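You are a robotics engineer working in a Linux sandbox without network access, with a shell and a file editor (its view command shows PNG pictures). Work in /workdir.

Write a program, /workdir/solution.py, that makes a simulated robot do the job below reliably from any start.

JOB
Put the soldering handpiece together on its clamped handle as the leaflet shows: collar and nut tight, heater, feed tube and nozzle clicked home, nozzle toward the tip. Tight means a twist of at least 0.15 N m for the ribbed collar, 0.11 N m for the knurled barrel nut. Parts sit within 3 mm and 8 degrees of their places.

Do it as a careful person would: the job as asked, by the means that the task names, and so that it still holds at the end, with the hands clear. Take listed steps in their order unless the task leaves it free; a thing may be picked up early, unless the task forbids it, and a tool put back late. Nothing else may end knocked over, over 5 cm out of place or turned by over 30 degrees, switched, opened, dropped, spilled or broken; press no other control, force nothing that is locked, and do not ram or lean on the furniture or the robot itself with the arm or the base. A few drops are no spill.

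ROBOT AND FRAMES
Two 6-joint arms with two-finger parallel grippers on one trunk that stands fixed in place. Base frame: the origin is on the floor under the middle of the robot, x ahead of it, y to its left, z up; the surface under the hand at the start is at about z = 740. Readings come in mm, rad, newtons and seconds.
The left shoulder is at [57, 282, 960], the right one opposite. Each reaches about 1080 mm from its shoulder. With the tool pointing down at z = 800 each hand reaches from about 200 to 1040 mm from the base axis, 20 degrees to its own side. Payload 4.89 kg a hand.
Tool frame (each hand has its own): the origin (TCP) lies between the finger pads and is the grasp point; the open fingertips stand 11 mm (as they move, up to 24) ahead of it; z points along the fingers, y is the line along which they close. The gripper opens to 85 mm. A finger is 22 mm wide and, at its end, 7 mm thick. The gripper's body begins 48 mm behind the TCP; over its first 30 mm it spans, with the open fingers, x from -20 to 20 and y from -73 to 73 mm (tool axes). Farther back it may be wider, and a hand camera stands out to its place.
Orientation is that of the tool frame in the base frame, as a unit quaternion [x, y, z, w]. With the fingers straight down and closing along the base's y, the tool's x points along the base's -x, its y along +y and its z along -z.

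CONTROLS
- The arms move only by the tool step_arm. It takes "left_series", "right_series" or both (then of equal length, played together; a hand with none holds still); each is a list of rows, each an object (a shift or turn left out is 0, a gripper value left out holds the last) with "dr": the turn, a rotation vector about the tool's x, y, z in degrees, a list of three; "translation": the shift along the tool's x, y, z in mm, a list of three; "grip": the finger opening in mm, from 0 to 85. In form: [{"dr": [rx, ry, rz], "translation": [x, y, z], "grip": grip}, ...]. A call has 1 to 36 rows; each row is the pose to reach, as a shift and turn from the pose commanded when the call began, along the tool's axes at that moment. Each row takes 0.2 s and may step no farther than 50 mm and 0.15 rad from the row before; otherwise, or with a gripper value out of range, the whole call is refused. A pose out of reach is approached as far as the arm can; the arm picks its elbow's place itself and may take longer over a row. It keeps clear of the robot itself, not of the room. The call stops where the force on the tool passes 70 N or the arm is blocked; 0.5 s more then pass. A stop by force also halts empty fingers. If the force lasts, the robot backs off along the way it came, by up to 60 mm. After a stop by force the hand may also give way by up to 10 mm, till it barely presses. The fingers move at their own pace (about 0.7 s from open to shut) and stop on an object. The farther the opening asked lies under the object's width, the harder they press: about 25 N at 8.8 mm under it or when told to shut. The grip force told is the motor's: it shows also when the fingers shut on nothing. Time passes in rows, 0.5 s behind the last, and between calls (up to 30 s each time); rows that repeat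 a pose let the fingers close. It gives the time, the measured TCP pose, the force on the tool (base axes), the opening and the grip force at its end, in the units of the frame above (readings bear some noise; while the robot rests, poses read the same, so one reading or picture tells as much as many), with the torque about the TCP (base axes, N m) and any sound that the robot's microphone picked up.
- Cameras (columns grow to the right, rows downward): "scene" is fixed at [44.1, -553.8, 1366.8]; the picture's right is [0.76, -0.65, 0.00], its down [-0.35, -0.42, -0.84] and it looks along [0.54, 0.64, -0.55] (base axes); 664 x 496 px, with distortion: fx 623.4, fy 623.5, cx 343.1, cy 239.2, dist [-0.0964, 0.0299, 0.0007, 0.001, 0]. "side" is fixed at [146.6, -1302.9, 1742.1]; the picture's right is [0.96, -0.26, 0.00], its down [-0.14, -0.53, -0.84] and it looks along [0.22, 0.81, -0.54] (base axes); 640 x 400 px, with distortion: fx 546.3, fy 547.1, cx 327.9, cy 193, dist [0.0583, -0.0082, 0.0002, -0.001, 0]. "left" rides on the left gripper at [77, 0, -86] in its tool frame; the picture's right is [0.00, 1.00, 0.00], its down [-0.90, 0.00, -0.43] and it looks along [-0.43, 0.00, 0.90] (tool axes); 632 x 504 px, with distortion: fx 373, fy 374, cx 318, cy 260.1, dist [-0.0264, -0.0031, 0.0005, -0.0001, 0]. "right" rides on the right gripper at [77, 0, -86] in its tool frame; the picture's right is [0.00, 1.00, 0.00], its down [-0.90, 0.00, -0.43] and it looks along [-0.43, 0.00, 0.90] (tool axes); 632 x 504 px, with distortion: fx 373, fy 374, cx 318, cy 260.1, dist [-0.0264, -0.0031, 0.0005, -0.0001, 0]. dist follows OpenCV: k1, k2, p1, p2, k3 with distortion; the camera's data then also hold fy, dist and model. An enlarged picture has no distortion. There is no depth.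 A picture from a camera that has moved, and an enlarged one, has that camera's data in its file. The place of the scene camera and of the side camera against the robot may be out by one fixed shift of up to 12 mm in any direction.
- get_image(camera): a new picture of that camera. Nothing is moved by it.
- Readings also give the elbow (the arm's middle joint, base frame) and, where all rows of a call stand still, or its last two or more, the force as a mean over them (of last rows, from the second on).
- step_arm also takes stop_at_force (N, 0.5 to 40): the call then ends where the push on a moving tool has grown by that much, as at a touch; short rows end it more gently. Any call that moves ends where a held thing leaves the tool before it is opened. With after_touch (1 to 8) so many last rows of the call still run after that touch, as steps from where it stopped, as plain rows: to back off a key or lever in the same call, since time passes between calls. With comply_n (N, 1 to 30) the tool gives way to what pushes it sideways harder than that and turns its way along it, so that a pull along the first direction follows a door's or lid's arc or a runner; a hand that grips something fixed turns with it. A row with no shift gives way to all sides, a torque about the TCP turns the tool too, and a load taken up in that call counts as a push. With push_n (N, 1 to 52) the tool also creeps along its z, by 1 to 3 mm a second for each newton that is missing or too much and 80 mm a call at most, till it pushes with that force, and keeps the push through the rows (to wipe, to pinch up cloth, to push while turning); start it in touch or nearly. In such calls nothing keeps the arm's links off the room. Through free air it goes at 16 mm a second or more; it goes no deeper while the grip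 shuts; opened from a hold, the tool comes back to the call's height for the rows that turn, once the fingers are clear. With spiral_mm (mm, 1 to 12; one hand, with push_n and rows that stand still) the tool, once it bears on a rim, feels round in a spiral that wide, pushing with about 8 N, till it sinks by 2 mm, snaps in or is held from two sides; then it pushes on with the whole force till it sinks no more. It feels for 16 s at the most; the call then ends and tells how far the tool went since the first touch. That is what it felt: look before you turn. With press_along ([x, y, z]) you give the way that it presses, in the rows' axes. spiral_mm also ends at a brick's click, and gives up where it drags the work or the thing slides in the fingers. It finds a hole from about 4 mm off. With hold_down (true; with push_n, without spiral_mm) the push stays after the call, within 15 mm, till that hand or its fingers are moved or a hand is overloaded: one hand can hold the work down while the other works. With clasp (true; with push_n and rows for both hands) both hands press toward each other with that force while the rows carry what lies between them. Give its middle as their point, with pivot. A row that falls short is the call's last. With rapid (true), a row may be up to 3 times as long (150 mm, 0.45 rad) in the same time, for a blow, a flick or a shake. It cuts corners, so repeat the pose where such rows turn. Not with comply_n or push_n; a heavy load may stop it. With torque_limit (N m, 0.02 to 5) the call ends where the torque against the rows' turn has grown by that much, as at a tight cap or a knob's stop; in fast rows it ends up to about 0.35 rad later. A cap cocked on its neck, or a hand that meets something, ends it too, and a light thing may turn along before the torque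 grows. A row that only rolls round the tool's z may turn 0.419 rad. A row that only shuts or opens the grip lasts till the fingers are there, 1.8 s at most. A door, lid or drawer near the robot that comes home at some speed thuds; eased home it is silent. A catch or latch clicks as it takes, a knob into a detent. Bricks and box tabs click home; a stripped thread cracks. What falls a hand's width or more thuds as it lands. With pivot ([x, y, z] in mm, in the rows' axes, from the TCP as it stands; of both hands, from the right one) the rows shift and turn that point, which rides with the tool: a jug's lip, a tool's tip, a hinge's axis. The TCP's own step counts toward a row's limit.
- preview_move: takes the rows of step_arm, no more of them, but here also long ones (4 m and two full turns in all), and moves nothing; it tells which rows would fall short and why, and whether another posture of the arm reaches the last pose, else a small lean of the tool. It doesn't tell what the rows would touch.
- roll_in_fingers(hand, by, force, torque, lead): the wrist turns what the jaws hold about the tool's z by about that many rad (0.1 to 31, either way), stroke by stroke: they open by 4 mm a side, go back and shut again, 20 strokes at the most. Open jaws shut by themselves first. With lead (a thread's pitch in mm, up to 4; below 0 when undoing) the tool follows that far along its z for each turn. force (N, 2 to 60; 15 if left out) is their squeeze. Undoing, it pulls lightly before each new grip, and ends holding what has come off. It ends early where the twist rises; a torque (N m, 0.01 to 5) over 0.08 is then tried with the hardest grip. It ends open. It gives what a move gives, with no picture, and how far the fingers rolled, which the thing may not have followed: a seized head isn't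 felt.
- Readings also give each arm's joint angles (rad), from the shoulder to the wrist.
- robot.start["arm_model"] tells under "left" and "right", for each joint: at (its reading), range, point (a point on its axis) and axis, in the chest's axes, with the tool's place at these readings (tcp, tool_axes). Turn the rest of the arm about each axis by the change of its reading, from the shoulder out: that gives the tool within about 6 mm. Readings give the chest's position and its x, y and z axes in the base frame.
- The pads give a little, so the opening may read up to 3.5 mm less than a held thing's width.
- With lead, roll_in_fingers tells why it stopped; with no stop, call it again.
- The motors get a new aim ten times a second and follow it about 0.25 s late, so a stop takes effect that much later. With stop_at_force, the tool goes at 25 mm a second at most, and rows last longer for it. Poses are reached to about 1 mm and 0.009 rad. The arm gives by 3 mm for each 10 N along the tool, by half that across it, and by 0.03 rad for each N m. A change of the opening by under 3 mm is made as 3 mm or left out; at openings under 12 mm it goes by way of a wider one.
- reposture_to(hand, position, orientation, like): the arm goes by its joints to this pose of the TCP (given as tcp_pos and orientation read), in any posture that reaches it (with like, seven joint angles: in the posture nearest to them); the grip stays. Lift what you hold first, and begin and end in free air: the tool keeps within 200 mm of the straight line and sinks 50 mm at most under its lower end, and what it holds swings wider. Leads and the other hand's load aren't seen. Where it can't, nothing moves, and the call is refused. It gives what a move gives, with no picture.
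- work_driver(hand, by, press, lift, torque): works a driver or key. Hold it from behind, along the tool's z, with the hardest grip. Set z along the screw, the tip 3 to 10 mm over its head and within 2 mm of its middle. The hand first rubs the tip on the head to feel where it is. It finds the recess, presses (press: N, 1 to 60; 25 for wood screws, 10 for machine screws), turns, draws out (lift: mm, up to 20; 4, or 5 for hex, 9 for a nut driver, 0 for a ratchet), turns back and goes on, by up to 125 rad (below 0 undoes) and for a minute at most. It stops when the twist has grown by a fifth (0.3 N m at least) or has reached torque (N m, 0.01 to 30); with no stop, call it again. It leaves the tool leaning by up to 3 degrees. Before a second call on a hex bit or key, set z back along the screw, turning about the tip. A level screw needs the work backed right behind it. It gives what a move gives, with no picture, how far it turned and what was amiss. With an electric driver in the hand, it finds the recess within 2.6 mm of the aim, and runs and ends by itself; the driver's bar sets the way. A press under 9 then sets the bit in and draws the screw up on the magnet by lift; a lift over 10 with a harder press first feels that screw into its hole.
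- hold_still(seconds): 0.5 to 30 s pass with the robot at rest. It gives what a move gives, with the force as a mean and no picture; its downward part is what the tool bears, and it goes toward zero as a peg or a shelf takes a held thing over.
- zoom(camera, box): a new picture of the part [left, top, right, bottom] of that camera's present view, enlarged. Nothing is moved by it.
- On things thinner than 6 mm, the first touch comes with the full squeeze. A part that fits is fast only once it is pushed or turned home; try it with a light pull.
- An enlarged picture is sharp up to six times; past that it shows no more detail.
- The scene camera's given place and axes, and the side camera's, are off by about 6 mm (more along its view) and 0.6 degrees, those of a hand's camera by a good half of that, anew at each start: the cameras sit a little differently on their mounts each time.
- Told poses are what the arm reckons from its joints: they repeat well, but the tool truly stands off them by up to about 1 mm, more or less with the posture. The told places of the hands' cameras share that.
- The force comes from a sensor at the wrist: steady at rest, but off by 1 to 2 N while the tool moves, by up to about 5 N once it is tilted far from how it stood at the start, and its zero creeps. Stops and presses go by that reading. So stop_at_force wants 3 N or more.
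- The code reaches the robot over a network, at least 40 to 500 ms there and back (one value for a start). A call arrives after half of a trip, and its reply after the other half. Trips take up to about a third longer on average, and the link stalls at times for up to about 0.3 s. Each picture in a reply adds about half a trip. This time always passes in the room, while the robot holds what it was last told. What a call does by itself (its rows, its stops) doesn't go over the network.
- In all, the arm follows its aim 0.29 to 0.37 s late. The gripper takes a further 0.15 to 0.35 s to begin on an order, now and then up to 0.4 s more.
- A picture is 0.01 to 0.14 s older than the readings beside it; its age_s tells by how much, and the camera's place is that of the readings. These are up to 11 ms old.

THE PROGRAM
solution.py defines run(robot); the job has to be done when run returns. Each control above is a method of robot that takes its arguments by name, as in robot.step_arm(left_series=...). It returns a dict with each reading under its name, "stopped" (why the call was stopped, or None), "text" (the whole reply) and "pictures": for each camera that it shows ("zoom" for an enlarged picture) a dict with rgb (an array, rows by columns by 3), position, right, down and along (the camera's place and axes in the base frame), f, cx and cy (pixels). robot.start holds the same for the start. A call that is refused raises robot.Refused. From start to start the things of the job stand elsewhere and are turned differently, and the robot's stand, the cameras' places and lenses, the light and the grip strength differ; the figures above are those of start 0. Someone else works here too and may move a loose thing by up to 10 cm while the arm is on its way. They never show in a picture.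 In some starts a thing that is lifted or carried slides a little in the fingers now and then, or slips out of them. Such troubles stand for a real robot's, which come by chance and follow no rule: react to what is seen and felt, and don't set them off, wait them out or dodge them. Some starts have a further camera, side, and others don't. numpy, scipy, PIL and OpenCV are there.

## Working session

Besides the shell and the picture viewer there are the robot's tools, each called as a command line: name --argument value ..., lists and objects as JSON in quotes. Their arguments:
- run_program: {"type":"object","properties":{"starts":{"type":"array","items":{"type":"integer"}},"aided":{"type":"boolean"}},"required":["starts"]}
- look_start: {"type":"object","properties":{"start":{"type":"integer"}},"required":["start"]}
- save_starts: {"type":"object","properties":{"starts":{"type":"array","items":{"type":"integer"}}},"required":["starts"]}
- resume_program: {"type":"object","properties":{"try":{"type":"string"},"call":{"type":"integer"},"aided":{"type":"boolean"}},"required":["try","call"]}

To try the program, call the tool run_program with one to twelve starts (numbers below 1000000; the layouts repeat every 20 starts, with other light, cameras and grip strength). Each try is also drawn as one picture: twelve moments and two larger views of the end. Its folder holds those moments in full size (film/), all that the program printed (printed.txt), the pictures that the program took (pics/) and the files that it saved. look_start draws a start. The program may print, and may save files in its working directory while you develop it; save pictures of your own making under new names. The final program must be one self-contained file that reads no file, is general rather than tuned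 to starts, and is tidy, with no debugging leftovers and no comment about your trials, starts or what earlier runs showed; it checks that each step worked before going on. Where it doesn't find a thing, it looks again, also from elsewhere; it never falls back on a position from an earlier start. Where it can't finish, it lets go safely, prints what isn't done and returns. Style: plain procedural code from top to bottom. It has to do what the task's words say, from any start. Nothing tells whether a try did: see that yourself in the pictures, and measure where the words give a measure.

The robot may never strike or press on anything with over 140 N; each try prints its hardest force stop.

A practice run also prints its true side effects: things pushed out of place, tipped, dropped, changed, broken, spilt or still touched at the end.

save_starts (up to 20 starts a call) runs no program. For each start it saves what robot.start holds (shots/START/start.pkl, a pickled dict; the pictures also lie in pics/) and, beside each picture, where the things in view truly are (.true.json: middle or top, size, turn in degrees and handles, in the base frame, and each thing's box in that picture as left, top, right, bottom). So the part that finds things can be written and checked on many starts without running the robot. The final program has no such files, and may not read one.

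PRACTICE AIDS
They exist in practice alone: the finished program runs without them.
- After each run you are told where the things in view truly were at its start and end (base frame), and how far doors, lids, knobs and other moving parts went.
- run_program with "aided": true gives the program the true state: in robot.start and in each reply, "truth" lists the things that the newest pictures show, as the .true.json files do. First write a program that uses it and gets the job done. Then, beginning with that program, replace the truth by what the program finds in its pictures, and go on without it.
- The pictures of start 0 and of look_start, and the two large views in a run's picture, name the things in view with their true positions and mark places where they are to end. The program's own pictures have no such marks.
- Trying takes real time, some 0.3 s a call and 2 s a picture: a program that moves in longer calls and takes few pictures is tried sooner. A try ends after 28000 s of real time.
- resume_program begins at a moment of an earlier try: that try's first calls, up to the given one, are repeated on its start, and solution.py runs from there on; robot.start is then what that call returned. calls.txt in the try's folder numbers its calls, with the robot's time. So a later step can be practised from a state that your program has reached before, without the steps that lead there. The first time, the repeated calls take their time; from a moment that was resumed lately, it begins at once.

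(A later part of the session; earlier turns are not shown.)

```bash
cd /workdir && cat src/65_survey.py src/05_debug.py
```

```text
# ---------------------------------------------------------------- the survey of the bench

def footprint(name, T, above=-1e3):
    mask, points = np.zeros(MAP_SIZE, bool), apply(T, skin(name))
    mask[cells(points[points[:, 2] > job['table'] + above])] = True
    return mask


def taken():
    """The cells on which loose parts are known to be."""
    return np.any([np.zeros(MAP_SIZE, bool)] + [footprint(name, T) for name, T in job['things'].items() if name in job['loose']], axis=0)


def in_most(views, masks):
    """The cells that are marked in the masks of most of the views that show them."""
    shown = np.sum([view['seen'] for view in views], axis=0)
    marked = np.sum([view['seen'] & mask for view, mask in zip(views, masks)], axis=0)
    return marked >= np.maximum(1, np.minimum(shown, 0.5 * shown + 0.9))


def map_bench(views):
    """Notes how high the bench stands under the loose things; gives the cells where a small thing shows."""
    (bare, pale), odd = np.zeros((2, *MAP_SIZE), bool), []
    for view in views:
        tint = colours(view['flat']) - view['mat']
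        green = np.hypot(tint[..., 0], tint[..., 1]) < 0.2
        stands_out = np.linalg.norm(colours(view['flat']) - colours(cv2.medianBlur(view['flat'], 45)), axis=2) > 0.16
        bare |= view['seen'] & green
        pale |= view['seen'] & ~green & (tint[..., 2] > 0.1) & (tint[..., 1] < 0.2)
        odd.append(grown(grown(view['seen'] & stands_out, 10), -6))
    bare = grown(max(patches(grown(bare, -1), 1), key=np.count_nonzero), 1)
    shown = np.any([view['seen'] for view in views], axis=0)
    clamp = grown(footprint('handle', job['things']['handle']), 1)
    ground, wide = np.where(clamp, PLATE, 0).astype(np.float32), np.zeros(MAP_SIZE, bool)
    for patch in patches(grown(~bare & ~grown(clamp, 4), -15), 1):
        patch = grown(patch, 15)
        if patch.sum() > 40000 or not shown[patch].all():
            wide |= grown(patch, 8) & ~bare
        elif patch.sum() > 2500:
            corners = cv2.boxPoints(cv2.minAreaRect(cv2.findNonZero(np.uint8(patch))))
            cv2.fillConvexPoly(ground, corners.round().astype(np.int32), PLATE)
    # Wide things count as 40 mm high; from a wide pale one, as a leaflet, a steep slope rises away from the robot.
    ground[wide], sheets = 40, np.zeros(MAP_SIZE, np.uint8)
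    for patch in patches(grown(wide & pale, 2), 3000):
        if grown(patch, -22).any():
            cv2.fillConvexPoly(sheets, cv2.convexHull(cv2.findNonZero(np.uint8(patch))), 1)
    slope = np.minimum(2.0 * np.cumsum(np.maximum.accumulate(sheets, axis=0), axis=0), 270)
    job['ground'] = job['table'] + np.where(slope > 0, slope + 5, ground).astype(np.float32)
    job['left_end'] = MAP_CORNER[1] + np.flatnonzero(bare.sum(0) > 40)[-1]
    jaws = grown(footprint('handle', job['things']['handle'], 12), 3)
    return in_most(views, odd) & ~grown(wide, 9) & ~jaws


def altered(views):
    """The cells that look different from how they did in the first survey."""
    masks = []
    for view, (flat, seen) in zip(views, job['before']):
        now, before, both = colours(view['flat']), colours(flat), view['seen'] & seen
        now -= np.median((now - before)[both], axis=0)
        excess = np.maximum(now - cv2.dilate(before, disc(1)), cv2.erode(before, disc(1)) - now).max(2)
        masks.append(grown(cv2.blur(np.float32(both & (excess > 0.1)), (3, 3)) > 0.4, 7))
    return in_most(views[:len(masks)], masks) & (job['ground'] < job['table'] + 20)


def brassy(view, name, T):
    """Whether the yellowest of a part's place in a view is as far from grey as brass is."""
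    uv = pixels(view, apply(inv(view['eye']) @ T, skin(name)[::7]))
    tint = colours(sample(view['rgb'], uv[None]))[0]
    return np.percentile(tint[:, 1] / 1.5 - tint[:, 0], 85) > 0.4


def settle(views, name, T):
    """Fits a loose part's frame in several views, each of which may be a little out.

    Gives its agreement in the best two, the frame, and how many of its edges lie right on edges in the pictures."""
    centre = frame(apply(T, middle(name)))

    def posed(x):
        return centre @ nudge(x[:6]) @ inv(centre) @ T

    sights = [(view, BODIES[name], lambda x, k=k, view=view: shift(*x[6 + 2 * k:8 + 2 * k]) @ inv(view['eye']) @ posed(x),
               in_view(view, [name])) for k, view in enumerate(views)]
    upright = abs(T[2, 2]) > 0.999
    spread = [2, 2] + ([1, 0.01, 0.01] if upright else [3, 4, 4]) + [6] + [1.2] * 2 * len(views)
    x, scores = locate(sights, np.zeros(len(spread)), spread, 4)
    score = np.sort(scores)[-2:].mean()
    if 'brass' in PARTS[name]:
        score -= 0.3 * (PARTS[name]['brass'] != (np.mean([brassy(view, name, posed(x)) for view in views]) >= 0.5))
    gaps = apply(posed(x), skin(name))[:, 2].min() - job['table'] - np.array([0, PLATE])
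    gap = gaps[np.abs(gaps).argmin()]
    print('      ', name, centre[:3, 3], 'tilt %.0f' % lean(T), '%.2f' % score, x[:6])  #D
    return score, shift(z=-gap * (gap < 3.5)) @ posed(x), sum(hits(view, body, place(x), hiders) for view, body, place, hiders in sights)


def guesses(views, name, rests, spots):
    """The few frames at which a part's outline lies best on the edges in two of the views."""
    places = np.argwhere(spots[::2, ::2]) * 2
    tiles = np.unique(places // 70, axis=0, return_inverse=True)[1].ravel()
    found = []
    for tile in (places[tiles == k] for k in set(tiles)):
        points = np.column_stack([tile + MAP_CORNER, job['ground'][tuple(tile.T)]])
        mine = [view for view in views if view['seen'][tuple(tile.T)].any()]
        for tilt, spin in rests:
            for yaw in [0] if tilt % 180 == 0 and not PARTS[name].get('keyed') else range(0, 360, 15):
                T = turn('z', yaw) @ lying(name, tilt, spin)
                scores = np.sort([np.zeros(len(tile))] + [sweep(view, name, T, points, 3) * view['seen'][tuple(tile.T)]
                                                          for view in mine], axis=0)[-2:].sum(0)
                found.append((scores.max(), frame(points[scores.argmax()]) @ T))
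    best = []
    for score, T in sorted(found, key=lambda f: -f[0]):
        if len(best) < 3 + len(rests) and sum(np.linalg.norm(apply(T - U, middle(name))) < 12 for U in best) < min(2, len(rests)):
            best.append(T)
    return best


def check(views, name, T):
    """Fits a guess at a loose part in all views that show it; gives its agreement and its frame."""
    centre = frame(apply(T, middle(name)))
    views = [excerpt(view, centre[:3, 3], middle(name)[2] + 40) for view in views if view['seen'][cells(centre[None, :3, 3])][0]]
    if len(views) < 2:
        return 0.0, T
    best = settle(views, name, T)[:2]
    for yaw in (7, -7) if PARTS[name].get('keyed') or abs(T[2, 2]) < 0.98 else ():
        if 0.42 < best[0] < 0.72:
            best = max(best, settle(views, name, centre @ turn('z', yaw) @ inv(centre) @ T)[:2], key=lambda f: f[0])
    return best


def admit(found, least):
    """Gives parts the places that bear them out well enough; the clearest matches choose first."""
    for score, T, name in sorted(found, key=lambda f: -f[0]):
        if score > least and name not in job['things'] and (footprint(name, T) & taken()).sum() < 12:
            job['things'][name] = T
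            print('found', name, '%.2f' % score, apply(T, middle(name)), 'tilt %.0f' % lean(T))  #D


def recognise(views, names, spots):
    """Checks that parts are where they were, and seeks the others at the spots, resting as they usually do."""
    admit([(*check(views, name, job['things'].pop(name)), name) for name in names if name in job['things']], 0.62)
    admit([(*check(views, name, T), name) for name in names if name not in job['things']
           for T in guesses(views, name, PARTS[name]['rests'][:1], spots & ~grown(taken(), 5))], 0.68)


def lies(name):
    return PARTS[name]['rests'] + PARTS[name].get('leans', [])


def attitudes(name):
    """Turns in which a fallen part may rest, flat or leaning on something."""
    yaws = range(0, 360, 6)
    for tilt, spin in lies(name):
        if tilt % 180:
            yield from (turn('z', yaw) @ turn('y', tilt + more) @ turn('z', spin) for yaw in yaws for more in (-11, 0, 11))
        else:
            yield from (turn('z', yaw) @ turn('y', tilt) for yaw in (yaws if PARTS[name].get('keyed') else [0]))


def search(views, name, point):
    """The few frames near a point, however turned, at which a part's outline lies best on the edges of all views."""
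    def tried(R, near, reach, shrink):
        T = frame((*near[:2], 0), R[:3, :3]) @ frame(-middle(name))
        T = shift(z=job['table'] - apply(T, marks)[:, 2].min()) @ T
        ticks = np.linspace(-reach, reach, 31)
        shifts = np.stack(np.meshgrid(ticks, ticks, (0, PLATE)), -1).reshape(31, -1, 3)
        scores = sum(slider(view, rough_edges(name, at), at, reach + PLATE, shrink, 1.6)(shifts @ view['eye'][:3, :3])
                     for view, at in ((view, inv(view['eye']) @ T) for view in views))
        return scores.max(), frame(shifts.reshape(-1, 3)[scores.argmax()]) @ T

    marks, best = skin(name)[::9], []
    for _, T in sorted((tried(R, point, 19, 4) for R in attitudes(name)), key=lambda t: -t[0]):
        if len(best) < 6 and all(np.abs(apply(T - U, marks)).max() > 7 for U in best):
            best.append(T)
    for k, step in itertools.product(range(len(best)), (8, 8, 4, 4, 2)):
        ticks = (0, -step, step)
        turns = [nudge((0, 0, 0, *a)) for a in itertools.product(ticks, ticks, ticks if PARTS[name].get('keyed') else [0])]
        best[k] = max((tried(best[k] @ R, apply(best[k], middle(name)), 5, 3) for R in turns), key=lambda t: t[0])[1]
    return best


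def scrutinise(name, point):
    """Looks round a point for a part, and notes how it lies where that is clear."""
    views = look_round(point, max(80, 2 * middle(name)[2] + 45))
    if views:
        best = max((settle(views, name, T) for T in search(views, name, point)), key=lambda f: f[0])
        score, T, _ = max(best, settle(views, name, best[1] @ frame(2 * middle(name)) @ turn('x', 180)), key=lambda f: f[2])
        for view in views: show('round', view, [(BODIES[name], inv(view['eye']) @ T, ())])  #D
        admit([(score, T, name)], 0.52)


def pursue(views, name, spots, tried):
    """Has a close look at the likeliest of the spots that have not been tried, till the part is found."""
    found = [check(views, name, T) for T in guesses(views, name, lies(name), spots & ~grown(taken(), 3))]
    for score, T in sorted(found, key=lambda f: -f[0]):
        point = apply(T, middle(name))
        if name not in job['things'] and score > 0.2 and all(np.linalg.norm((point - p)[:2]) > 14 for p in tried):
            tried.append(point)
            scrutinise(name, point)


def overviews():
    """Yields a growing list of sharp views of the whole bench, first from four lookouts, then from further ones."""
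    views = []
    for hand in HANDS:
        park(hand)
    for lookout in ((-190, 150, 0, 0), (60, 200, 90, 0), (-20, 150, 0, -5), (-260, 260, 0, -12)):
        lookouts(job['things']['handle'][:2, 3], *lookout)
        for hand in HANDS:
            views.append(panorama(hand))
            views[-1].update(zip(('flat', 'seen', 'mat'), lay_flat(views[-1])))
        if len(views) >= 4:
            yield views


def survey():
    """Maps the bench and finds the parts on it."""
    tried = {name: [] for name in PARTS}
    for views in overviews():
        spots = map_bench(views)
        recognise(views, PARTS, spots)
        for name in (name for name in PARTS if name not in job['things']):
            pursue(views, name, spots, tried[name])
        job['before'] = [(view['flat'], view['seen']) for view in views]
        job['haunts'] = {name: grown(footprint(name, job['things'][name]), 4) if name in job['things'] else spots for name in PARTS}
        if all(name in job['things'] for name in PARTS):
            return


def retrace(name):
    """Seeks a part that has gone astray where the bench has changed, and where the part was at first."""
    tried = []
    for views in overviews():
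        changed = altered(views)
        recognise(views, [n for n in job['loose'] if n != name], changed)
        pursue(views, name, changed | job['haunts'][name], tried)
        if name in job['things']:
            return
    raise Trouble(f'the {name} is not to be seen')
import pickle, time, zlib  #D
np.set_printoptions(precision=2, suppress=True, linewidth=170)  #D
DBG = {'n': 0, 'calls': 0}  #D
def trace(control, arguments, reply):  #D
    DBG['calls'] += 1  #D
    if control in ('zoom', 'get_image'): return  #D
    extra = [l for l in reply['text'].split('\n') if not l.startswith(('left_', 'right_', 'chest', 'time_s')) and 'joints allow' not in l]  #D
    a = {k: (len(v) if k.endswith('series') else v) for k, v in arguments.items()}  #D
    h = arguments.get('hand') or ('left' if 'left_series' in arguments else 'right')  #D
    if extra or len(a) > 1: print('   #%d t=%.0f' % (DBG['calls'], reply.get('time_s', 0)), control, a, reply.get(h + '_tcp_pos'), 'F', reply.get(h + '_contact_force'), 'w', reply.get(h + '_gripper_width'), '|', ' '.join(extra)[:500])  #D
def keep(view):  #D
    view['n'] = DBG['calls']  #D
    pickle.dump({k: v for k, v in view.items() if k in ('eye', 'tool', 'told', 'f', 'centre', 'hand')}, open('v%03d.pkl' % view['n'], 'wb'))  #D
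def show(tag, view, items=()):  #D
    im = (255 * (view['rgb'][..., ::-1] / 255.) ** .7).astype(np.uint8).copy()  #D
    for k, (body, T, hid) in enumerate(items):  #D
        uv, _ = edge_pixels(view, outline(body, T, hid, 1.0), T)  #D
        for u in uv[in_picture(view, uv)]: cv2.circle(im, tuple(np.round(u * 16).astype(int)), 13, [(0, 0, 255), (255, 0, 255), (0, 255, 255), (255, 255, 0)][k % 4], -1, cv2.LINE_AA, 4)  #D
    cv2.imwrite('d%03d_%s.jpg' % (view['n'], tag), im)  #D
def show_sights(tag, sights, x):  #D
    for n in {s[0]['n'] for s in sights}:  #D
        mine = [s for s in sights if s[0]['n'] == n]  #D
        show(tag, mine[0][0], [(b, p(x), h) for _, b, p, h in mine])  #D
def snap(tag):  #D
    open('s%03d_%s.pkl.z' % (DBG['calls'], tag), 'wb').write(zlib.compress(pickle.dumps({k: v for k, v in job.items() if k not in ('robot', 'read', 'views')} | {'read': {k: v for k, v in job['read'].items() if k != 'pictures'}})))  #D
    print('== snap', tag, 'call', DBG['calls'], 't', job['read']['time_s'], 'cpu %.0f' % time.process_time())  #D
import builtins  #D
def start_log():  #D
    log = open('log.txt', 'w')  #D
    def both(*a, **k):  #D
        builtins.print(*a, file=log, flush=True)  #D
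        if str(a[0]).startswith(('Setback', 'Giving', 'Not done', 'The hand')): builtins.print('#%d' % DBG['calls'], *a)  #D
    globals()['print'] = both  #D
```

```bash
cd /workdir && cat src/30_vision.py; cat tmp/x6.py; cat mkres.py; cat dev.py | head -80; ls runs | tail -20; df -h /workdir | tail -1
```

```text
# ---------------------------------------------------------------- pictures and edge fitting

def tones(rgb):
    """A picture smoothed, with its dark parts raised."""
    return cv2.GaussianBlur(cv2.LUT(rgb, np.sqrt(np.arange(6, 262, dtype=np.float32)) * 16), (0, 0), 0.9)


def prepare(raw):
    """A reply's picture as a pinhole view with its told camera frame."""
    rgb = np.ascontiguousarray(raw['rgb'], dtype=np.uint8)
    f, centre = float(raw['f']), np.array([raw['cx'], raw['cy']], float)
    if raw.get('dist') is not None:
        K = np.array([[f, 0, centre[0]], [0, raw.get('fy', f), centre[1]], [0, 0, 1]])
        square = K.copy()
        square[1, 1] = f
        rgb = cv2.undistort(rgb, K, np.array(raw['dist'], float), None, square)
    axes = Rotation.from_matrix(np.array([raw['right'], raw['down'], raw['along']], float).T).as_matrix()
    return {'rgb': rgb, 'tone': tones(rgb), 'f': f, 'centre': centre, 'told': frame(raw['position'], axes)}


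def excerpt(view, point, radius):
    """The part of a view that lies round a point."""
    q = apply(inv(view['eye']), point)
    left, top, right, bottom = np.maximum(0, [pixels(view, q) + s * radius * view['f'] / q[2] for s in (-1, 1)]).astype(int).ravel()
    rgb = view['rgb'][top:bottom, left:right]
    return dict({key: view[key] for key in ('f', 'eye', 'tool', 'fingers')},
                rgb=rgb, tone=tones(rgb), centre=view['centre'] - (left, top))


def pixels(view, points):
    """Pixel places of points given in the camera's frame."""
    return view['centre'] + view['f'] * points[..., :2] / np.maximum(points[..., 2:], 1.0)


def edge_pixels(view, edges, T):
    a = pixels(view, apply(T, edges[:, :3]))
    t = pixels(view, apply(T, edges[:, :3] + 0.05 * edges[:, 3:])) - a
    t /= np.linalg.norm(t, axis=1, keepdims=True) + 1e-9
    return a, np.stack([-t[:, 1], t[:, 0]], 1)


def in_picture(view, uv, border=3):
    rows, cols = view['rgb'].shape[:2]
    return np.all((uv > border) & (uv < (cols - 1 - border, rows - 1 - border)), axis=-1)


def sample(image, uv):
    uv = np.asarray(uv, np.float32)
    if not uv.size:
        return np.zeros(uv.shape[:-1] + image.shape[2:], image.dtype)
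    return cv2.remap(image, uv[..., 0], uv[..., 1], cv2.INTER_LINEAR, borderMode=cv2.BORDER_REPLICATE)


def edge_field(view, shrink=1):
    """Two maps that give, per pixel, how clear an edge is and which way it runs."""
    if ('field', shrink) not in view:
        tone = view['tone']
        if shrink > 1:
            rows, cols = (n // shrink * shrink for n in tone.shape[:2])
            tone = cv2.resize(tone[:rows, :cols], (cols // shrink, rows // shrink), interpolation=cv2.INTER_AREA)
        gx, gy = (cv2.Sobel(tone, cv2.CV_32F, *d, scale=0.125) for d in ((1, 0), (0, 1)))
        xx, yy, xy = (gx * gx).sum(2), (gy * gy).sum(2), (gx * gy).sum(2)
        total = xx + yy + max(2.0, 6 * float(np.percentile(xx + yy, 40))) * shrink
        view['field', shrink] = np.dstack([(xx - yy) / total, 2 * xy / total])
    return view['field', shrink]


def doubled(normals):
    return np.stack([normals[:, 0] ** 2 - normals[:, 1] ** 2, 2 * normals[:, 0] * normals[:, 1]], 1)


def agreement(view, body, T, hiders=()):
    """How well the picture bears out a body's edges: about 0 for chance, 1 at best."""
    edges = contour(body, T, hiders)
    uv, normals = edge_pixels(view, edges, T)
    seen = in_picture(view, uv)
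    if seen.sum() < 12:
        return 0.0
    return float((sample(edge_field(view), uv[None, seen])[0] * doubled(normals[seen])).sum() / max(seen.sum(), 40))


def slider(view, edges, T, reach, shrink=2, slack=0.0):
    """A function that gives the edges' agreement with the picture, give or take the slack, for a table of shifts in mm."""
    uv, normals = edge_pixels(view, edges, T)
    seen = in_picture(view, uv, 0)
    if seen.sum() < 12:
        return lambda shifts: np.zeros(shifts.shape[:2])
    centre = apply(T, edges[seen, :3]).mean(0)
    scale = view['f'] / max(centre[2], 30) / shrink
    n = int(reach * scale) + 2
    cells = np.round((uv[seen] + 0.5) / shrink - 0.5).astype(int)
    lo = cells.min(0)
    cols, rows = (fft.next_fast_len(int(span) + 1 + 2 * n) for span in np.ptp(cells, axis=0))
    stencil = np.zeros((rows, cols, 2), np.float32)
    np.add.at(stencil, (cells[:, 1] - lo[1], cells[:, 0] - lo[0]), doubled(normals[seen]) / max(seen.sum(), 40))
    window = cv2.warpAffine(edge_field(view, shrink), np.float32([[1, 0, n - lo[0]], [0, 1, n - lo[1]]]), (cols, rows),
                            flags=cv2.INTER_NEAREST)
    window, stencil = (fft.fft2(pair.view(np.complex64)[..., 0]) for pair in (window, stencil))
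    scores = cv2.dilate(fft.ifft2(window * stencil.conj()).real[:2 * n + 1, :2 * n + 1].copy(), disc(slack * scale))
    return lambda shifts: sample(scores, (pixels(view, centre + shifts) - pixels(view, centre)) / shrink + n)


def slide(view, body, T, reach, hiders=()):
    """Slides a body's outline over the picture, the less the better; gives the best score and frame."""
    ticks = np.arange(-reach, reach + 0.1, 0.125 if reach < 8 else 0.25)
    shifts = np.dstack(np.meshgrid(ticks, ticks, 0))
    scores = slider(view, contour(body, T, hiders), T, reach)(shifts) - 0.08 * (shifts ** 2).sum(2) / reach ** 2
    return float(scores.max()), frame(shifts.reshape(-1, 3)[scores.argmax()]) @ T


@functools.lru_cache(4000)
def distant_edges(name, way):
    """A thing's edges as seen from far along a way in its own frame."""
    eye = np.array(way) * 450 / np.linalg.norm(way) + middle(name)
    if name == 'handle':
        return outline(HANDLE + CLAMP, frame(-eye), gap=1.8)
    return contour(BODIES[name], frame(-eye), gap=1.5)


def rough_edges(name, T):
    """Much the same as a thing's contour with T leading into the camera's frame, and quicker to get."""
    way = inv(T)[:3, 3] - middle(name)
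    return distant_edges(name, tuple(np.round(8 * way / np.linalg.norm(way))))


def sweep(view, name, T, spots, shrink):
    """The agreement of a thing's edges with the picture for each of many nearby shifts of its frame T."""
    into, centre = inv(view['eye']), spots.mean(0)
    at = into @ frame(centre) @ T
    edges = rough_edges(name, at)
    q, steps = np.float32(apply(at, edges[:, :3])).T, np.float32((spots - centre) @ into[:3, :3].T).T
    scale, origin = np.float32(view['f'] / shrink) / (q[2] + steps[2, :, None]), np.float32((view['centre'] + 0.5) / shrink - 0.5)
    field = cv2.remap(edge_field(view, shrink), (q[0] + steps[0, :, None]) * scale + origin[0],
                      (q[1] + steps[1, :, None]) * scale + origin[1], cv2.INTER_LINEAR)
    return field.reshape(len(spots), -1) @ np.float32(doubled(edge_pixels(view, edges, at)[1])).ravel() / len(edges)


def match_edges(view, edges, T, reach):
    """For each model point the nearest clear edge along its normal, with a weight."""
    uv, normals = edge_pixels(view, edges, T)
    seen = in_picture(view, uv, reach + 2)
    edges, uv, normals = edges[seen], uv[seen], normals[seen]
    if not len(edges):
        return edges, uv, normals, np.zeros(0)
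    offsets = np.arange(-reach - 1, reach + 1.01, 0.5)
    line = uv[:, None] + offsets[None, :, None] * normals[:, None]
    along = normals[:, None, ::-1] * (1.5, -1.5)
    tone = sum(sample(view['tone'], line + k * along) for k in (-1, 0, 1)) / 3
    slope = np.linalg.norm(tone[:, 2:] - tone[:, :-2], axis=2)
    mid = slope[:, 1:-1]
    peak = (mid >= slope[:, :-2]) & (mid > slope[:, 2:])
    merit = peak * mid / (mid + 4.0) * np.exp(-0.5 * (offsets[2:-2] / (0.7 * reach)) ** 2)
    k, i = merit.argmax(1), np.arange(len(edges))
    before, top, after = slope[i, k], slope[i, k + 1], slope[i, k + 2]
    found = offsets[2:-2][k] + 0.25 * (before - after) / np.minimum(before - 2 * top + after, -1e-6)
    good = merit[i, k] > 0
    return edges[good], (uv + found[:, None] * normals)[good], normals[good], (top ** 2 / (top ** 2 + 9.0))[good]


def hits(view, body, T, hiders):
    """How many more of a body's edge points lie right on an edge of the picture than would by chance."""
    model = outline(body, T, hiders, 0.4)
    edges, target, normals, weight = match_edges(view, model, T, 2)
    miss = ((pixels(view, apply(T, edges[:, :3])) - target) * normals).sum(1)
    return weight @ np.exp(-miss ** 2 / 2) - 0.4 * len(model)


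def fit(sights, x, spread, prior=None, reaches=(6, 4, 2.5, 2)):
    """Fits the numbers x so that bodies' edges fall on the pictures' edges.

    A sight is (view, body, x -> the body's frame in the camera's, hiders); spread
    tells how far each number is expected to lie from its prior, by default where it begins."""
    x = np.array(x, float)
    first, spread = np.array(x if prior is None else prior), np.array(spread, float)
    for reach in reaches:
        models = [outline(body, place(x), hiders) for _, body, place, hiders in sights]
        for _ in range(2):
            H, g = np.diag(1 / spread ** 2), (x - first) / spread ** 2
            for (view, _, place, _), model in zip(sights, models):
                T = place(x)
                edges, target, normals, weight = match_edges(view, model, T, reach)
                if len(edges) < 4:
                    continue
                uv = pixels(view, apply(T, edges[:, :3]))
                miss = ((uv - target) * normals).sum(1)
                J = np.stack([((pixels(view, apply(place(x + d), edges[:, :3])) - uv) * normals).sum(1) / 1e-3
                              for d in np.eye(len(x)) * 1e-3], 1)
                weight = weight / (1 + (miss / (0.35 * reach)) ** 2) / 4.0
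                H += J.T @ (J * weight[:, None])
                g += J.T @ (miss * weight)
            x -= np.linalg.solve(H, g)
    return x


def likeliest(sights, guesses, reach):
    """Of several guesses at x, the one whose outlines can be slid onto the clearest edges."""
    return max(guesses, key=lambda x: sum(slide(view, body, place(np.array(x, float)), reach, hiders)[0]
                                          for view, body, place, hiders in sights))


def locate(sights, x, spread, reach):
    """Slides each sight's body into place, then fits x to them all; gives x and each sight's agreement."""
    x, spread, marks = np.array(x, float), np.array(spread, float), []
    for view, body, place, hiders in sights:
        T = place(x)
        edges = outline(body, T, hiders)
        edges = edges[in_picture(view, pixels(view, apply(T, edges[:, :3])))]
        score, found = slide(view, body, T, reach, hiders)
        if len(edges) and score > 0.3:
            middle = edges[:, :3].mean(0)
            marks.append((place, middle, apply(found, middle)))

    def misses(y):
        seen = [(apply(place(y), middle), found) for place, middle, found in marks]
        return np.concatenate([(y - x) / spread] + [(p[:2] - q[:2] * p[2] / q[2]) / 0.3 for p, q in seen])

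    y = fit(sights, least_squares(misses, x, loss='soft_l1', f_scale=3).x, spread, prior=x)
    return y, [agreement(view, body, place(y), hiders) for view, body, place, hiders in sights]


TRUE = {'heater': 'ceramic heater', 'bracket': 'feed bracket', 'collar': 'ribbed collar', 'spacer': 'brass spacer', 'tip': 'soldering tip',
        'barrel': 'steel barrel', 'nut': 'knurled barrel nut', 'tube': 'feed tube', 'nozzle': 'bent nozzle'}
TRUTH, DROP = {}, set()
old_trace, old_play, old_run, old_retrace = trace, play, run, retrace
def trace(control, arguments, reply):
    for t in reply.get('truth') or []:
        TRUTH[t['name']] = t
    old_trace(control, arguments, reply)
    if reply.get('time_s', 0) > 3300 and not DBG.get('over'):
        DBG['over'] = True
        raise TimeoutError


def retrace(name):
    try:
        old_retrace(name)
    finally:
        t = TRUTH.get(TRUE[name], {})
        print('truth', name, t.get('centre'), t.get('tilt'), t.get('yaw'))


def play(hand, poses, grip=None, **options):
    if job['held'] and job['held'][0] in DROP and not options and len(poses) > 10:
        name = job['held'][0]
        DROP.remove(name)
        k = int(DBG['rng'].integers(0, min(len(poses), 18) - 1))
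        steps = [inv(job['aim'][hand]) @ T for T in poses[:k + 4]]
        rows = [{'translation': D[:3, 3].tolist(), 'dr': rotvec(D).tolist()} for D in steps]
        rows[k]['grip'] = job['width'] + 10
        job['held'] = None
        act('step_arm', **{hand + '_series': rows})
        resume_aim(hand)
        print('dropped', name, k, len(poses), poses[k][:3, 3])
        raise Trouble(f'the {name} was let go for practice')
    return old_play(hand, poses, grip, **options)


def run(robot):
    rng = DBG['rng'] = np.random.default_rng(int(abs(robot.start['left_tcp_pos'][0] * 1000 + robot.start['right_tcp_pos'][1] * 77 + robot.start['pictures']['left']['f'] * 1e4)))
    DROP.update(name for name in PARTS if rng.random() < (0.75 if name in ('bracket', 'nozzle') else 0.45))
    try:
        old_run(robot)
    except TimeoutError:
        print('Giving up: out of practice time.')
import sys,glob,base64,zlib
run,snap,body=sys.argv[1:4]
f=glob.glob(f'/workdir/runs/{run}*/s{snap}*.pkl.z')[0]
blob=base64.b64encode(open(f,'rb').read()).decode()
open('/workdir/tmp/_res.py','w').write(f'''

import base64, zlib
def resume(robot):
    job.update(pickle.loads(zlib.decompress(base64.b64decode("{blob}"))))
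    job.update(robot=robot, read=job.get('read', robot.start))
    if 'left_tcp_pos' in robot.start: job['read'] = robot.start
    DBG['calls'] = {int(f.split('/')[-1][1:4])}
    if 'ground' not in job: job['ground'] = np.full(MAP_SIZE, job['table'], np.float32)
'''+open(body).read())
print(f)
import glob,pickle,json,os
for f in sorted(glob.glob('/workdir/src/[0-9]*.py')): exec(compile(open(f).read(),f,'exec'))
np.set_printoptions(precision=2,suppress=True,linewidth=150)
def load(path):
    if os.path.exists(path+'.pkl'): d=pickle.load(open(path+'.pkl','rb'))
    else: d=json.load(open(path+'.json'))
    d['rgb']=cv2.imread(path+'.png')[...,::-1]
    return prepare(d)
def draw(view,items,gamma=.7,up=1):
    im=(255*(view['rgb'][...,::-1]/255.)**gamma).astype(np.uint8).copy()
    if up!=1: im=cv2.resize(im,None,fx=up,fy=up,interpolation=cv2.INTER_CUBIC)
    for k,it in enumerate(items):
        body,T=it[:2]; hid=it[2] if len(it)>2 else ()
        e=outline(body,T,hid); uv,_=edge_pixels(view,e,T)
        for u in uv[in_picture(view,uv)]: cv2.circle(im,tuple(np.round(((u+.5)*up-.5)*16).astype(int)),13,[(0,0,255),(255,0,255),(0,255,255),(255,255,0)][k%4],-1,cv2.LINE_AA,4)
    return im
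def sheet(ims,out='tmp/m.png',cols=3,scale=1,rot=True):
    ims=[cv2.resize(i[::-1,::-1] if rot else i,None,fx=scale,fy=scale,interpolation=cv2.INTER_AREA) for i in ims]
    while len(ims)%cols: ims.append(ims[0]*0)
    cv2.imwrite(out,np.vstack([np.hstack(ims[i:i+cols]) for i in range(0,len(ims),cols)]))
def section(view,T,rmax,z0,z1,s=12,gamma=.6):
    "image on the plane through the body's axis that faces the camera, with mm ticks"
    e=inv(T)[:3,3]; a=math.atan2(e[1],e[0])+math.pi/2
    r,z=np.meshgrid(np.arange(-rmax,rmax,1/s),np.arange(z1,z0,-1/s))
    P=np.stack([r*math.cos(a),r*math.sin(a),z],-1)
    im=sample(view['rgb'],pixels(view,apply(T,P)))[...,::-1]
    im=(255*(im/255.)**gamma).astype(np.uint8).copy()
    for zz in range(int(z0)+1,int(z1)):
        y=int(round((z1-zz)*s)); cv2.line(im,(0,y),(14 if zz%5==0 else 6,y),(0,0,255),1)
        if zz%5==0: cv2.putText(im,str(zz),(15,y+4),0,.4,(0,0,255),1)
    return im
def restore(path):
    f=glob.glob(path)[0]; raw=open(f,'rb').read()
    job.update(pickle.loads(zlib.decompress(raw) if f.endswith('.z') else raw))
    if 'ground' not in job: job['ground']=np.full(MAP_SIZE,job['table'],np.float32)
def loadv(run,n):
    "view number n of a run (matched to its picture by the camera data)"
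    d=glob.glob(f'/workdir/runs/{run}*')[0] if '/' not in run else run
    m=pickle.load(open(f'{d}/v{n:03d}.pkl','rb'))
    fs=[f for f in sorted(glob.glob(f'{d}/pics/*.json')) if 'true' not in f]
    hit=[f for f in fs for j in [json.load(open(f))] if np.allclose(j['position'],m['told'][:3,3],atol=.02) and abs(j['f']-m['f'])<.02 and np.allclose([j['cx'],j['cy']],m['centre'],atol=.02)]
    v=load(hit[0][:-5]); v['fingers']=gripper(85)[:7]; v.update(m); v['n']=n; return v
def raw_pic(f):
    d=json.load(open(f)); d['rgb']=cv2.imread(f[:-5]+'.png')[...,::-1]; return d
def pano(run,n):
    "rebuilds the panorama that ended with call n of a run"
    d=glob.glob(f'/workdir/runs/{run}*')[0]; m=pickle.load(open(f'{d}/v{n:03d}.pkl','rb'))
    fs=[f for f in sorted(glob.glob(f'{d}/pics/*.json'),key=lambda f:int(os.path.basename(f).split('_')[0])) if 'true' not in f]
    ks=[k for k,f in enumerate(fs) if 'zoom' not in f and k+9<len(fs) and all('zoom' in g for g in fs[k+1:k+10]) and np.allclose(json.load(open(f))['position'],m['told'][:3,3],atol=.02)]
    k=min(ks,key=lambda k:abs(int(os.path.basename(fs[k]).split('_')[0])-(n-9)))
    queue=[raw_pic(f) for f in fs[k:k+10]]; g=globals(); old=g['act'],g['keep']
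    g['act']=lambda c,**a:{'pictures':{x:queue[0] for x in ('zoom','left','right')} if queue else None,'_':queue.pop(0)}
    g['keep']=lambda v:None
    job['read'][m['hand']+'_gripper_width']=85
    v=panorama(m['hand']); g['act'],g['keep']=old; v['n']=n; return v
def panos(run):
    d=glob.glob(f'/workdir/runs/{run}*')[0]
    return [int(f[-7:-4]) for f in sorted(glob.glob(d+'/v*.pkl')) for m in [pickle.load(open(f,'rb'))] if abs(m['centre'][0]-950)<60 and 1000<m['f']<1250]
021_start82
021_start83
021_start84
021_start85
021_start86
021_start87
022_start79
023_start100
023_start89
023_start90
023_start91
023_start92
023_start93
023_start94
023_start95
023_start96
023_start97
023_start98
023_start99
tmp
/dev/vda        252G   12G   70G  15% /
```

```bash
cd /workdir && cat lg.sh; grep -n "" runs/023_start95/log.txt | grep -v "^[0-9]*:       " | sed -n '20,80p' | cut -c1-260
```

```text
#!/bin/bash
# lg.sh RUNDIR FROMCALL TOCALL [width]
awk -v a=$2 -v b=$3 '{ if (match($0,/^ *#[0-9]+/)) {n=substr($0,RSTART,RLENGTH); gsub(/[^0-9]/,"",n); c=n+0} ; if (c>=a && c<=b) print }' /workdir/runs/$1/log.txt | grep -v -E '^       [a-z]+ \[' | sed 's/: the force on the tool changed.*//; s/_series//; s/step_arm //; s/stop_at_force/F/' | cut -c1-${4:-170}
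60:found bracket 0.83 [328.84  76.48 744.22] tilt 0
61:found heater 0.78 [608.9  239.75 787.32] tilt 0
62:found tube 0.78 [624.61 -99.99 780.12] tilt 0
63:found tip 0.75 [549.07 239.98 776.57] tilt 0
64:found nozzle 0.72 [ 625.11 -159.96  772.22] tilt 0
65:== snap surveyed call 77 t 78.3 cpu 45
66:way heater fit left 0.0 slant 0 0 [ 0.    0.   53.85] 19 19 over 0 spin 0
67:confirm heater 0.78 [ 1.87  0.15 -0.  ]
68:   #82 t=126 step_arm {'left_series': 10, 'stop_at_force': 5} [610.5, 239.9, 826.9] F [-0.4, -0.3, 0.8] w 18.9 | 
69:   #83 t=128 step_arm {'left_series': 7, 'stop_at_force': 5} [610.4, 239.8, 802.2] F [-0.3, -0.1, 0.8] w 18.9 | 
70:   #86 t=134 step_arm {'left_series': 13} [566.3, 59.6, 1060.4] F [-0.2, -0.1, 0.7] w 14.9 | heard: thud
71:dropped heater 9 17 [ 588.82  150.   1060.32]
72:Setback: the heater was let go for practice.
73:== snap setback_heater call 92 t 142.4 cpu 47
74:watch right ahead 42 theirs -52 azimuth 22 [0.29 0.3  0.31 0.34 0.49] 29
75:examine heater -0.05 [ 0.59  0.63 -0.61] [-0.02  0.04 -0.41 -0.05 -0.02 -0.  ] over -0.4
76:watch right ahead 42 theirs -52 azimuth 52 [0.29 0.3  0.31 0.34 0.49] 29
77:examine heater 0.01 [-0.47  0.86 -0.73] [-0.05  0.06  0.62 -0.23 -0.15  0.  ] over 0.6
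78:examine heater 0.18 [-0.32  0.91 -0.57] [-0.24  0.15  0.75 -0.32 -0.19  0.  ] over 15.8
79:examine heater 0.22 [-0.3   0.96 -0.72] [-0.34  0.24 -0.16  0.13  0.17  0.  ] over 29.8
88:found nut 0.94 [ 384.53 -142.31  747.72] tilt 0
89:found spacer 0.93 [ 503.03 -145.67  747.82] tilt 0
90:found barrel 0.90 [635.16 -42.58 765.07] tilt 0
91:found collar 0.84 [ 705.88 -222.56  753.03] tilt 110
92:found bracket 0.84 [328.75  76.63 744.22] tilt 0
93:found tube 0.77 [624.68 -99.82 780.12] tilt 0
94:found tip 0.75 [549.17 240.04 776.57] tilt 0
95:found nozzle 0.72 [ 624.97 -159.73  772.22] tilt 0
110:found heater 0.85 [587.12  94.75 749.83] tilt 83
111:truth heater [586.0, 95.0, 749.0] 83 -150.0
112:way heater stage left 2.4 slant 7 1 [34.    0.   23.35] 19 19 over -110 spin 0
113:confirm heater 0.82 [-0.54 -0.2   0.01]
114:   #158 t=231 step_arm {'left_series': 1, 'stop_at_force': 5} [586.7, 104.8, 797.1] F [-0.7, 0.3, 0.3] w 16.4 | 
115:   #159 t=233 step_arm {'left_series': 7, 'stop_at_force': 5} [586.8, 102.6, 772.0] F [-0.6, -0.1, 0.6] w 16.4 | 
116:   #160 t=234 step_arm {'left_series': 1} [587.2, 102.4, 774.7] F [-0.4, 0.9, 3.2] w 0.0 | stops so far: 1, the hardest at 70 N stopped in row 1 (left hand): the force on the tool passed its limit at 70 N (the readings are from after the stop); the command
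117:   #161 t=236 step_arm {'left_series': 1} [587.4, 102.3, 774.9] F [-1.0, -0.1, 4.0] w 19.2 | stops so far: 1, the hardest at 70 N
118:Setback: the fingers missed the heater.
119:   #162 t=237 step_arm {'left_series': 3} [586.9, 102.3, 793.9] F [-0.9, 0.1, 0.3] w 18.9 | stops so far: 1, the hardest at 70 N
120:   #163 t=239 step_arm {'left_series': 7} [586.6, 103.4, 1014.7] F [-0.6, 0.1, 0.2] w 18.9 | stops so far: 1, the hardest at 70 N
121:   #164 t=243 step_arm {'left_series': 16} [399.1, 330.4, 1088.1] F [-0.5, -0.1, 0.9] w 18.9 | stops so far: 1, the hardest at 70 N
122:   #165 t=244 step_arm {'left_series': 1} [400.0, 330.1, 1090.2] F [-0.4, -0.2, 0.5] w 18.9 | stops so far: 1, the hardest at 70 N
123:   #166 t=245 step_arm {'right_series': 3} [399.8, -329.2, 1109.7] F [-0.1, 0.2, -0.3] w 85.2 | stops so far: 1, the hardest at 70 N
124:   #167 t=246 step_arm {'right_series': 1} [399.9, -329.2, 1109.7] F [0.0, 0.3, -0.3] w 85.2 | stops so far: 1, the hardest at 70 N
125:   #168 t=247 step_arm {'right_series': 3} [400.0, -329.4, 1089.7] F [-0.2, -0.2, 0.6] w 85.2 | stops so far: 1, the hardest at 70 N
126:== snap setback_heater call 168 t 247.2 cpu 72
127:watch right ahead 42 theirs -52 azimuth 22 [0.29 0.3  0.31 0.34 0.49] 29
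128:   #169 t=251 step_arm {'right_series': 11} [376.1, -42.5, 995.6] F [-1.0, -0.5, -1.6] w 85.2 | stops so far: 1, the hardest at 70 N
129:   #170 t=252 step_arm {'right_series': 2} [420.6, -23.8, 959.0] F [-1.0, -0.7, -1.8] w 85.2 | stops so far: 1, the hardest at 70 N
130:examine heater -0.05 [ 0.26  0.83 -0.62] [-0.02  0.06 -0.19 -0.11 -0.05  0.  ] over -0.2
131:watch right ahead 42 theirs -52 azimuth 52 [0.29 0.3  0.31 0.34 0.49] 29
132:   #172 t=255 step_arm {'right_series': 8} [437.2, -123.8, 995.3] F [-1.9, -0.3, -2.4] w 85.2 | stops so far: 1, the hardest at 70 N
133:   #173 t=256 step_arm {'right_series': 2} [466.3, -85.4, 959.1] F [-1.9, -0.4, -1.8] w 85.2 | stops so far: 1, the hardest at 70 N
134:examine heater 0.05 [-0.05  0.69 -0.63] [ 0.29 -0.24  0.21  0.24  0.18 -0.  ] over 0.2
135:examine heater 0.20 [ 0.03  0.74 -0.72] [-0.29  0.21  0.77 -0.12 -0.04 -0.  ] over 15.8
136:examine heater 0.20 [-0.04  0.75 -0.74] [-0.5   0.38 -0.29  0.07  0.12  0.  ] over 29.7
137:   #177 t=261 step_arm {'right_series': 15} [399.6, -329.3, 1089.8] F [0.1, 0.1, 0.3] w 85.2 | stops so far: 1, the hardest at 70 N
138:   #178 t=264 step_arm {'left_series': 7} [370.3, 179.9, 1080.6] F [-0.8, 0.0, 0.6] w 85.2 | stops so far: 1, the hardest at 70 N
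139:   #179 t=267 step_arm {'right_series': 9} [369.0, -119.5, 1080.1] F [-0.1, -0.4, -0.1] w 85.2 | stops so far: 1, the hardest at 70 N
140:   #200 t=275 step_arm {'left_series': 16} [620.9, 231.0, 1080.9] F [-0.7, 0.1, 0.8] w 85.2 | stops so far: 1, the hardest at 70 N
141:   #201 t=278 step_arm {'right_series': 16} [619.3, -168.2, 1080.8] F [-0.2, -0.3, -0.1] w 85.2 | stops so far: 1, the hardest at 70 N
142:   #202 t=279 step_arm {'right_series': 1} [620.2, -170.5, 1080.9] F [0.1, 0.4, 0.0] w 85.2 | stops so far: 1, the hardest at 70 N
```

```bash
cd /workdir && grep -n "dropped\|truth\|Setback\|snap\|found nozzle" runs/023_start94/log.txt | tail -32 | cut -c1-200; ls runs/023_start94 | grep round | tail -30
```

```text
465:== snap done_barrel call 752 t 1428.5 cpu 414
471:dropped nut 4 17 [490.29 -54.83 958.62]
472:Setback: the nut was let go for practice.
473:== snap setback_nut call 769 t 1468.3 cpu 422
485:found nozzle 0.72 [ 623.32 -160.48  772.24] tilt 0
500:truth nut [485.0, -53.0, 747.0] 0 104.0
527:== snap carried_nut call 868 t 1624.4 cpu 460
534:== snap done_nut call 882 t 1773.6 cpu 463
540:dropped tube 7 17 [ 609.88  -87.78 1060.35]
541:Setback: the tube was let go for practice.
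542:== snap setback_tube call 898 t 1815.5 cpu 476
550:found nozzle 0.73 [ 623.46 -160.55  772.24] tilt 0
564:truth tube [599.0, -70.0, 750.0] 103 93.0
571:== snap carried_tube call 976 t 1948.8 cpu 505
586:   #997 t=2001 step_arm {'right_series': 22, 'stop_at_force': 25} [571.7, -17.6, 900.6] F [-1.2, 2.0, 20.2] w 10.4 | heard: snap
590:== snap carried_tube call 1004 t 2010.4 cpu 514
591:== snap done_tube call 1004 t 2010.4 cpu 515
597:dropped nozzle 6 24 [ 627.16 -159.55 1027.59]
598:Setback: the nozzle was let go for practice.
599:== snap setback_nozzle call 1021 t 2049.2 cpu 521
685:truth nozzle [504.0, -184.0, 745.0] 70 12.0
686:Setback: the nozzle is not to be seen.
687:== snap setback_nozzle call 1169 t 2403.2 cpu 680
760:truth nozzle [504.0, -184.0, 745.0] 70 12.0
761:Setback: the nozzle is not to be seen.
762:== snap setback_nozzle call 1308 t 2693.4 cpu 804
839:truth nozzle [504.0, -184.0, 745.0] 70 12.0
840:Setback: the nozzle is not to be seen.
841:== snap setback_nozzle call 1447 t 2967.7 cpu 907
918:truth nozzle [504.0, -184.0, 745.0] 70 12.0
919:Setback: the nozzle is not to be seen.
920:== snap setback_nozzle call 1586 t 3243.7 cpu 1011
d1521_round.jpg
d1524_round.jpg
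d1526_round.jpg
d1528_round.jpg
d152_round.jpg
d1531_round.jpg
d1533_round.jpg
d1535_round.jpg
d154_round.jpg
d249_round.jpg
d251_round.jpg
d253_round.jpg
d325_round.jpg
d327_round.jpg
d329_round.jpg
d424_round.jpg
d426_round.jpg
d428_round.jpg
d611_round.jpg
d613_round.jpg
d615_round.jpg
d719_round.jpg
d721_round.jpg
d723_round.jpg
d826_round.jpg
d828_round.jpg
d830_round.jpg
d955_round.jpg
d957_round.jpg
d959_round.jpg
```

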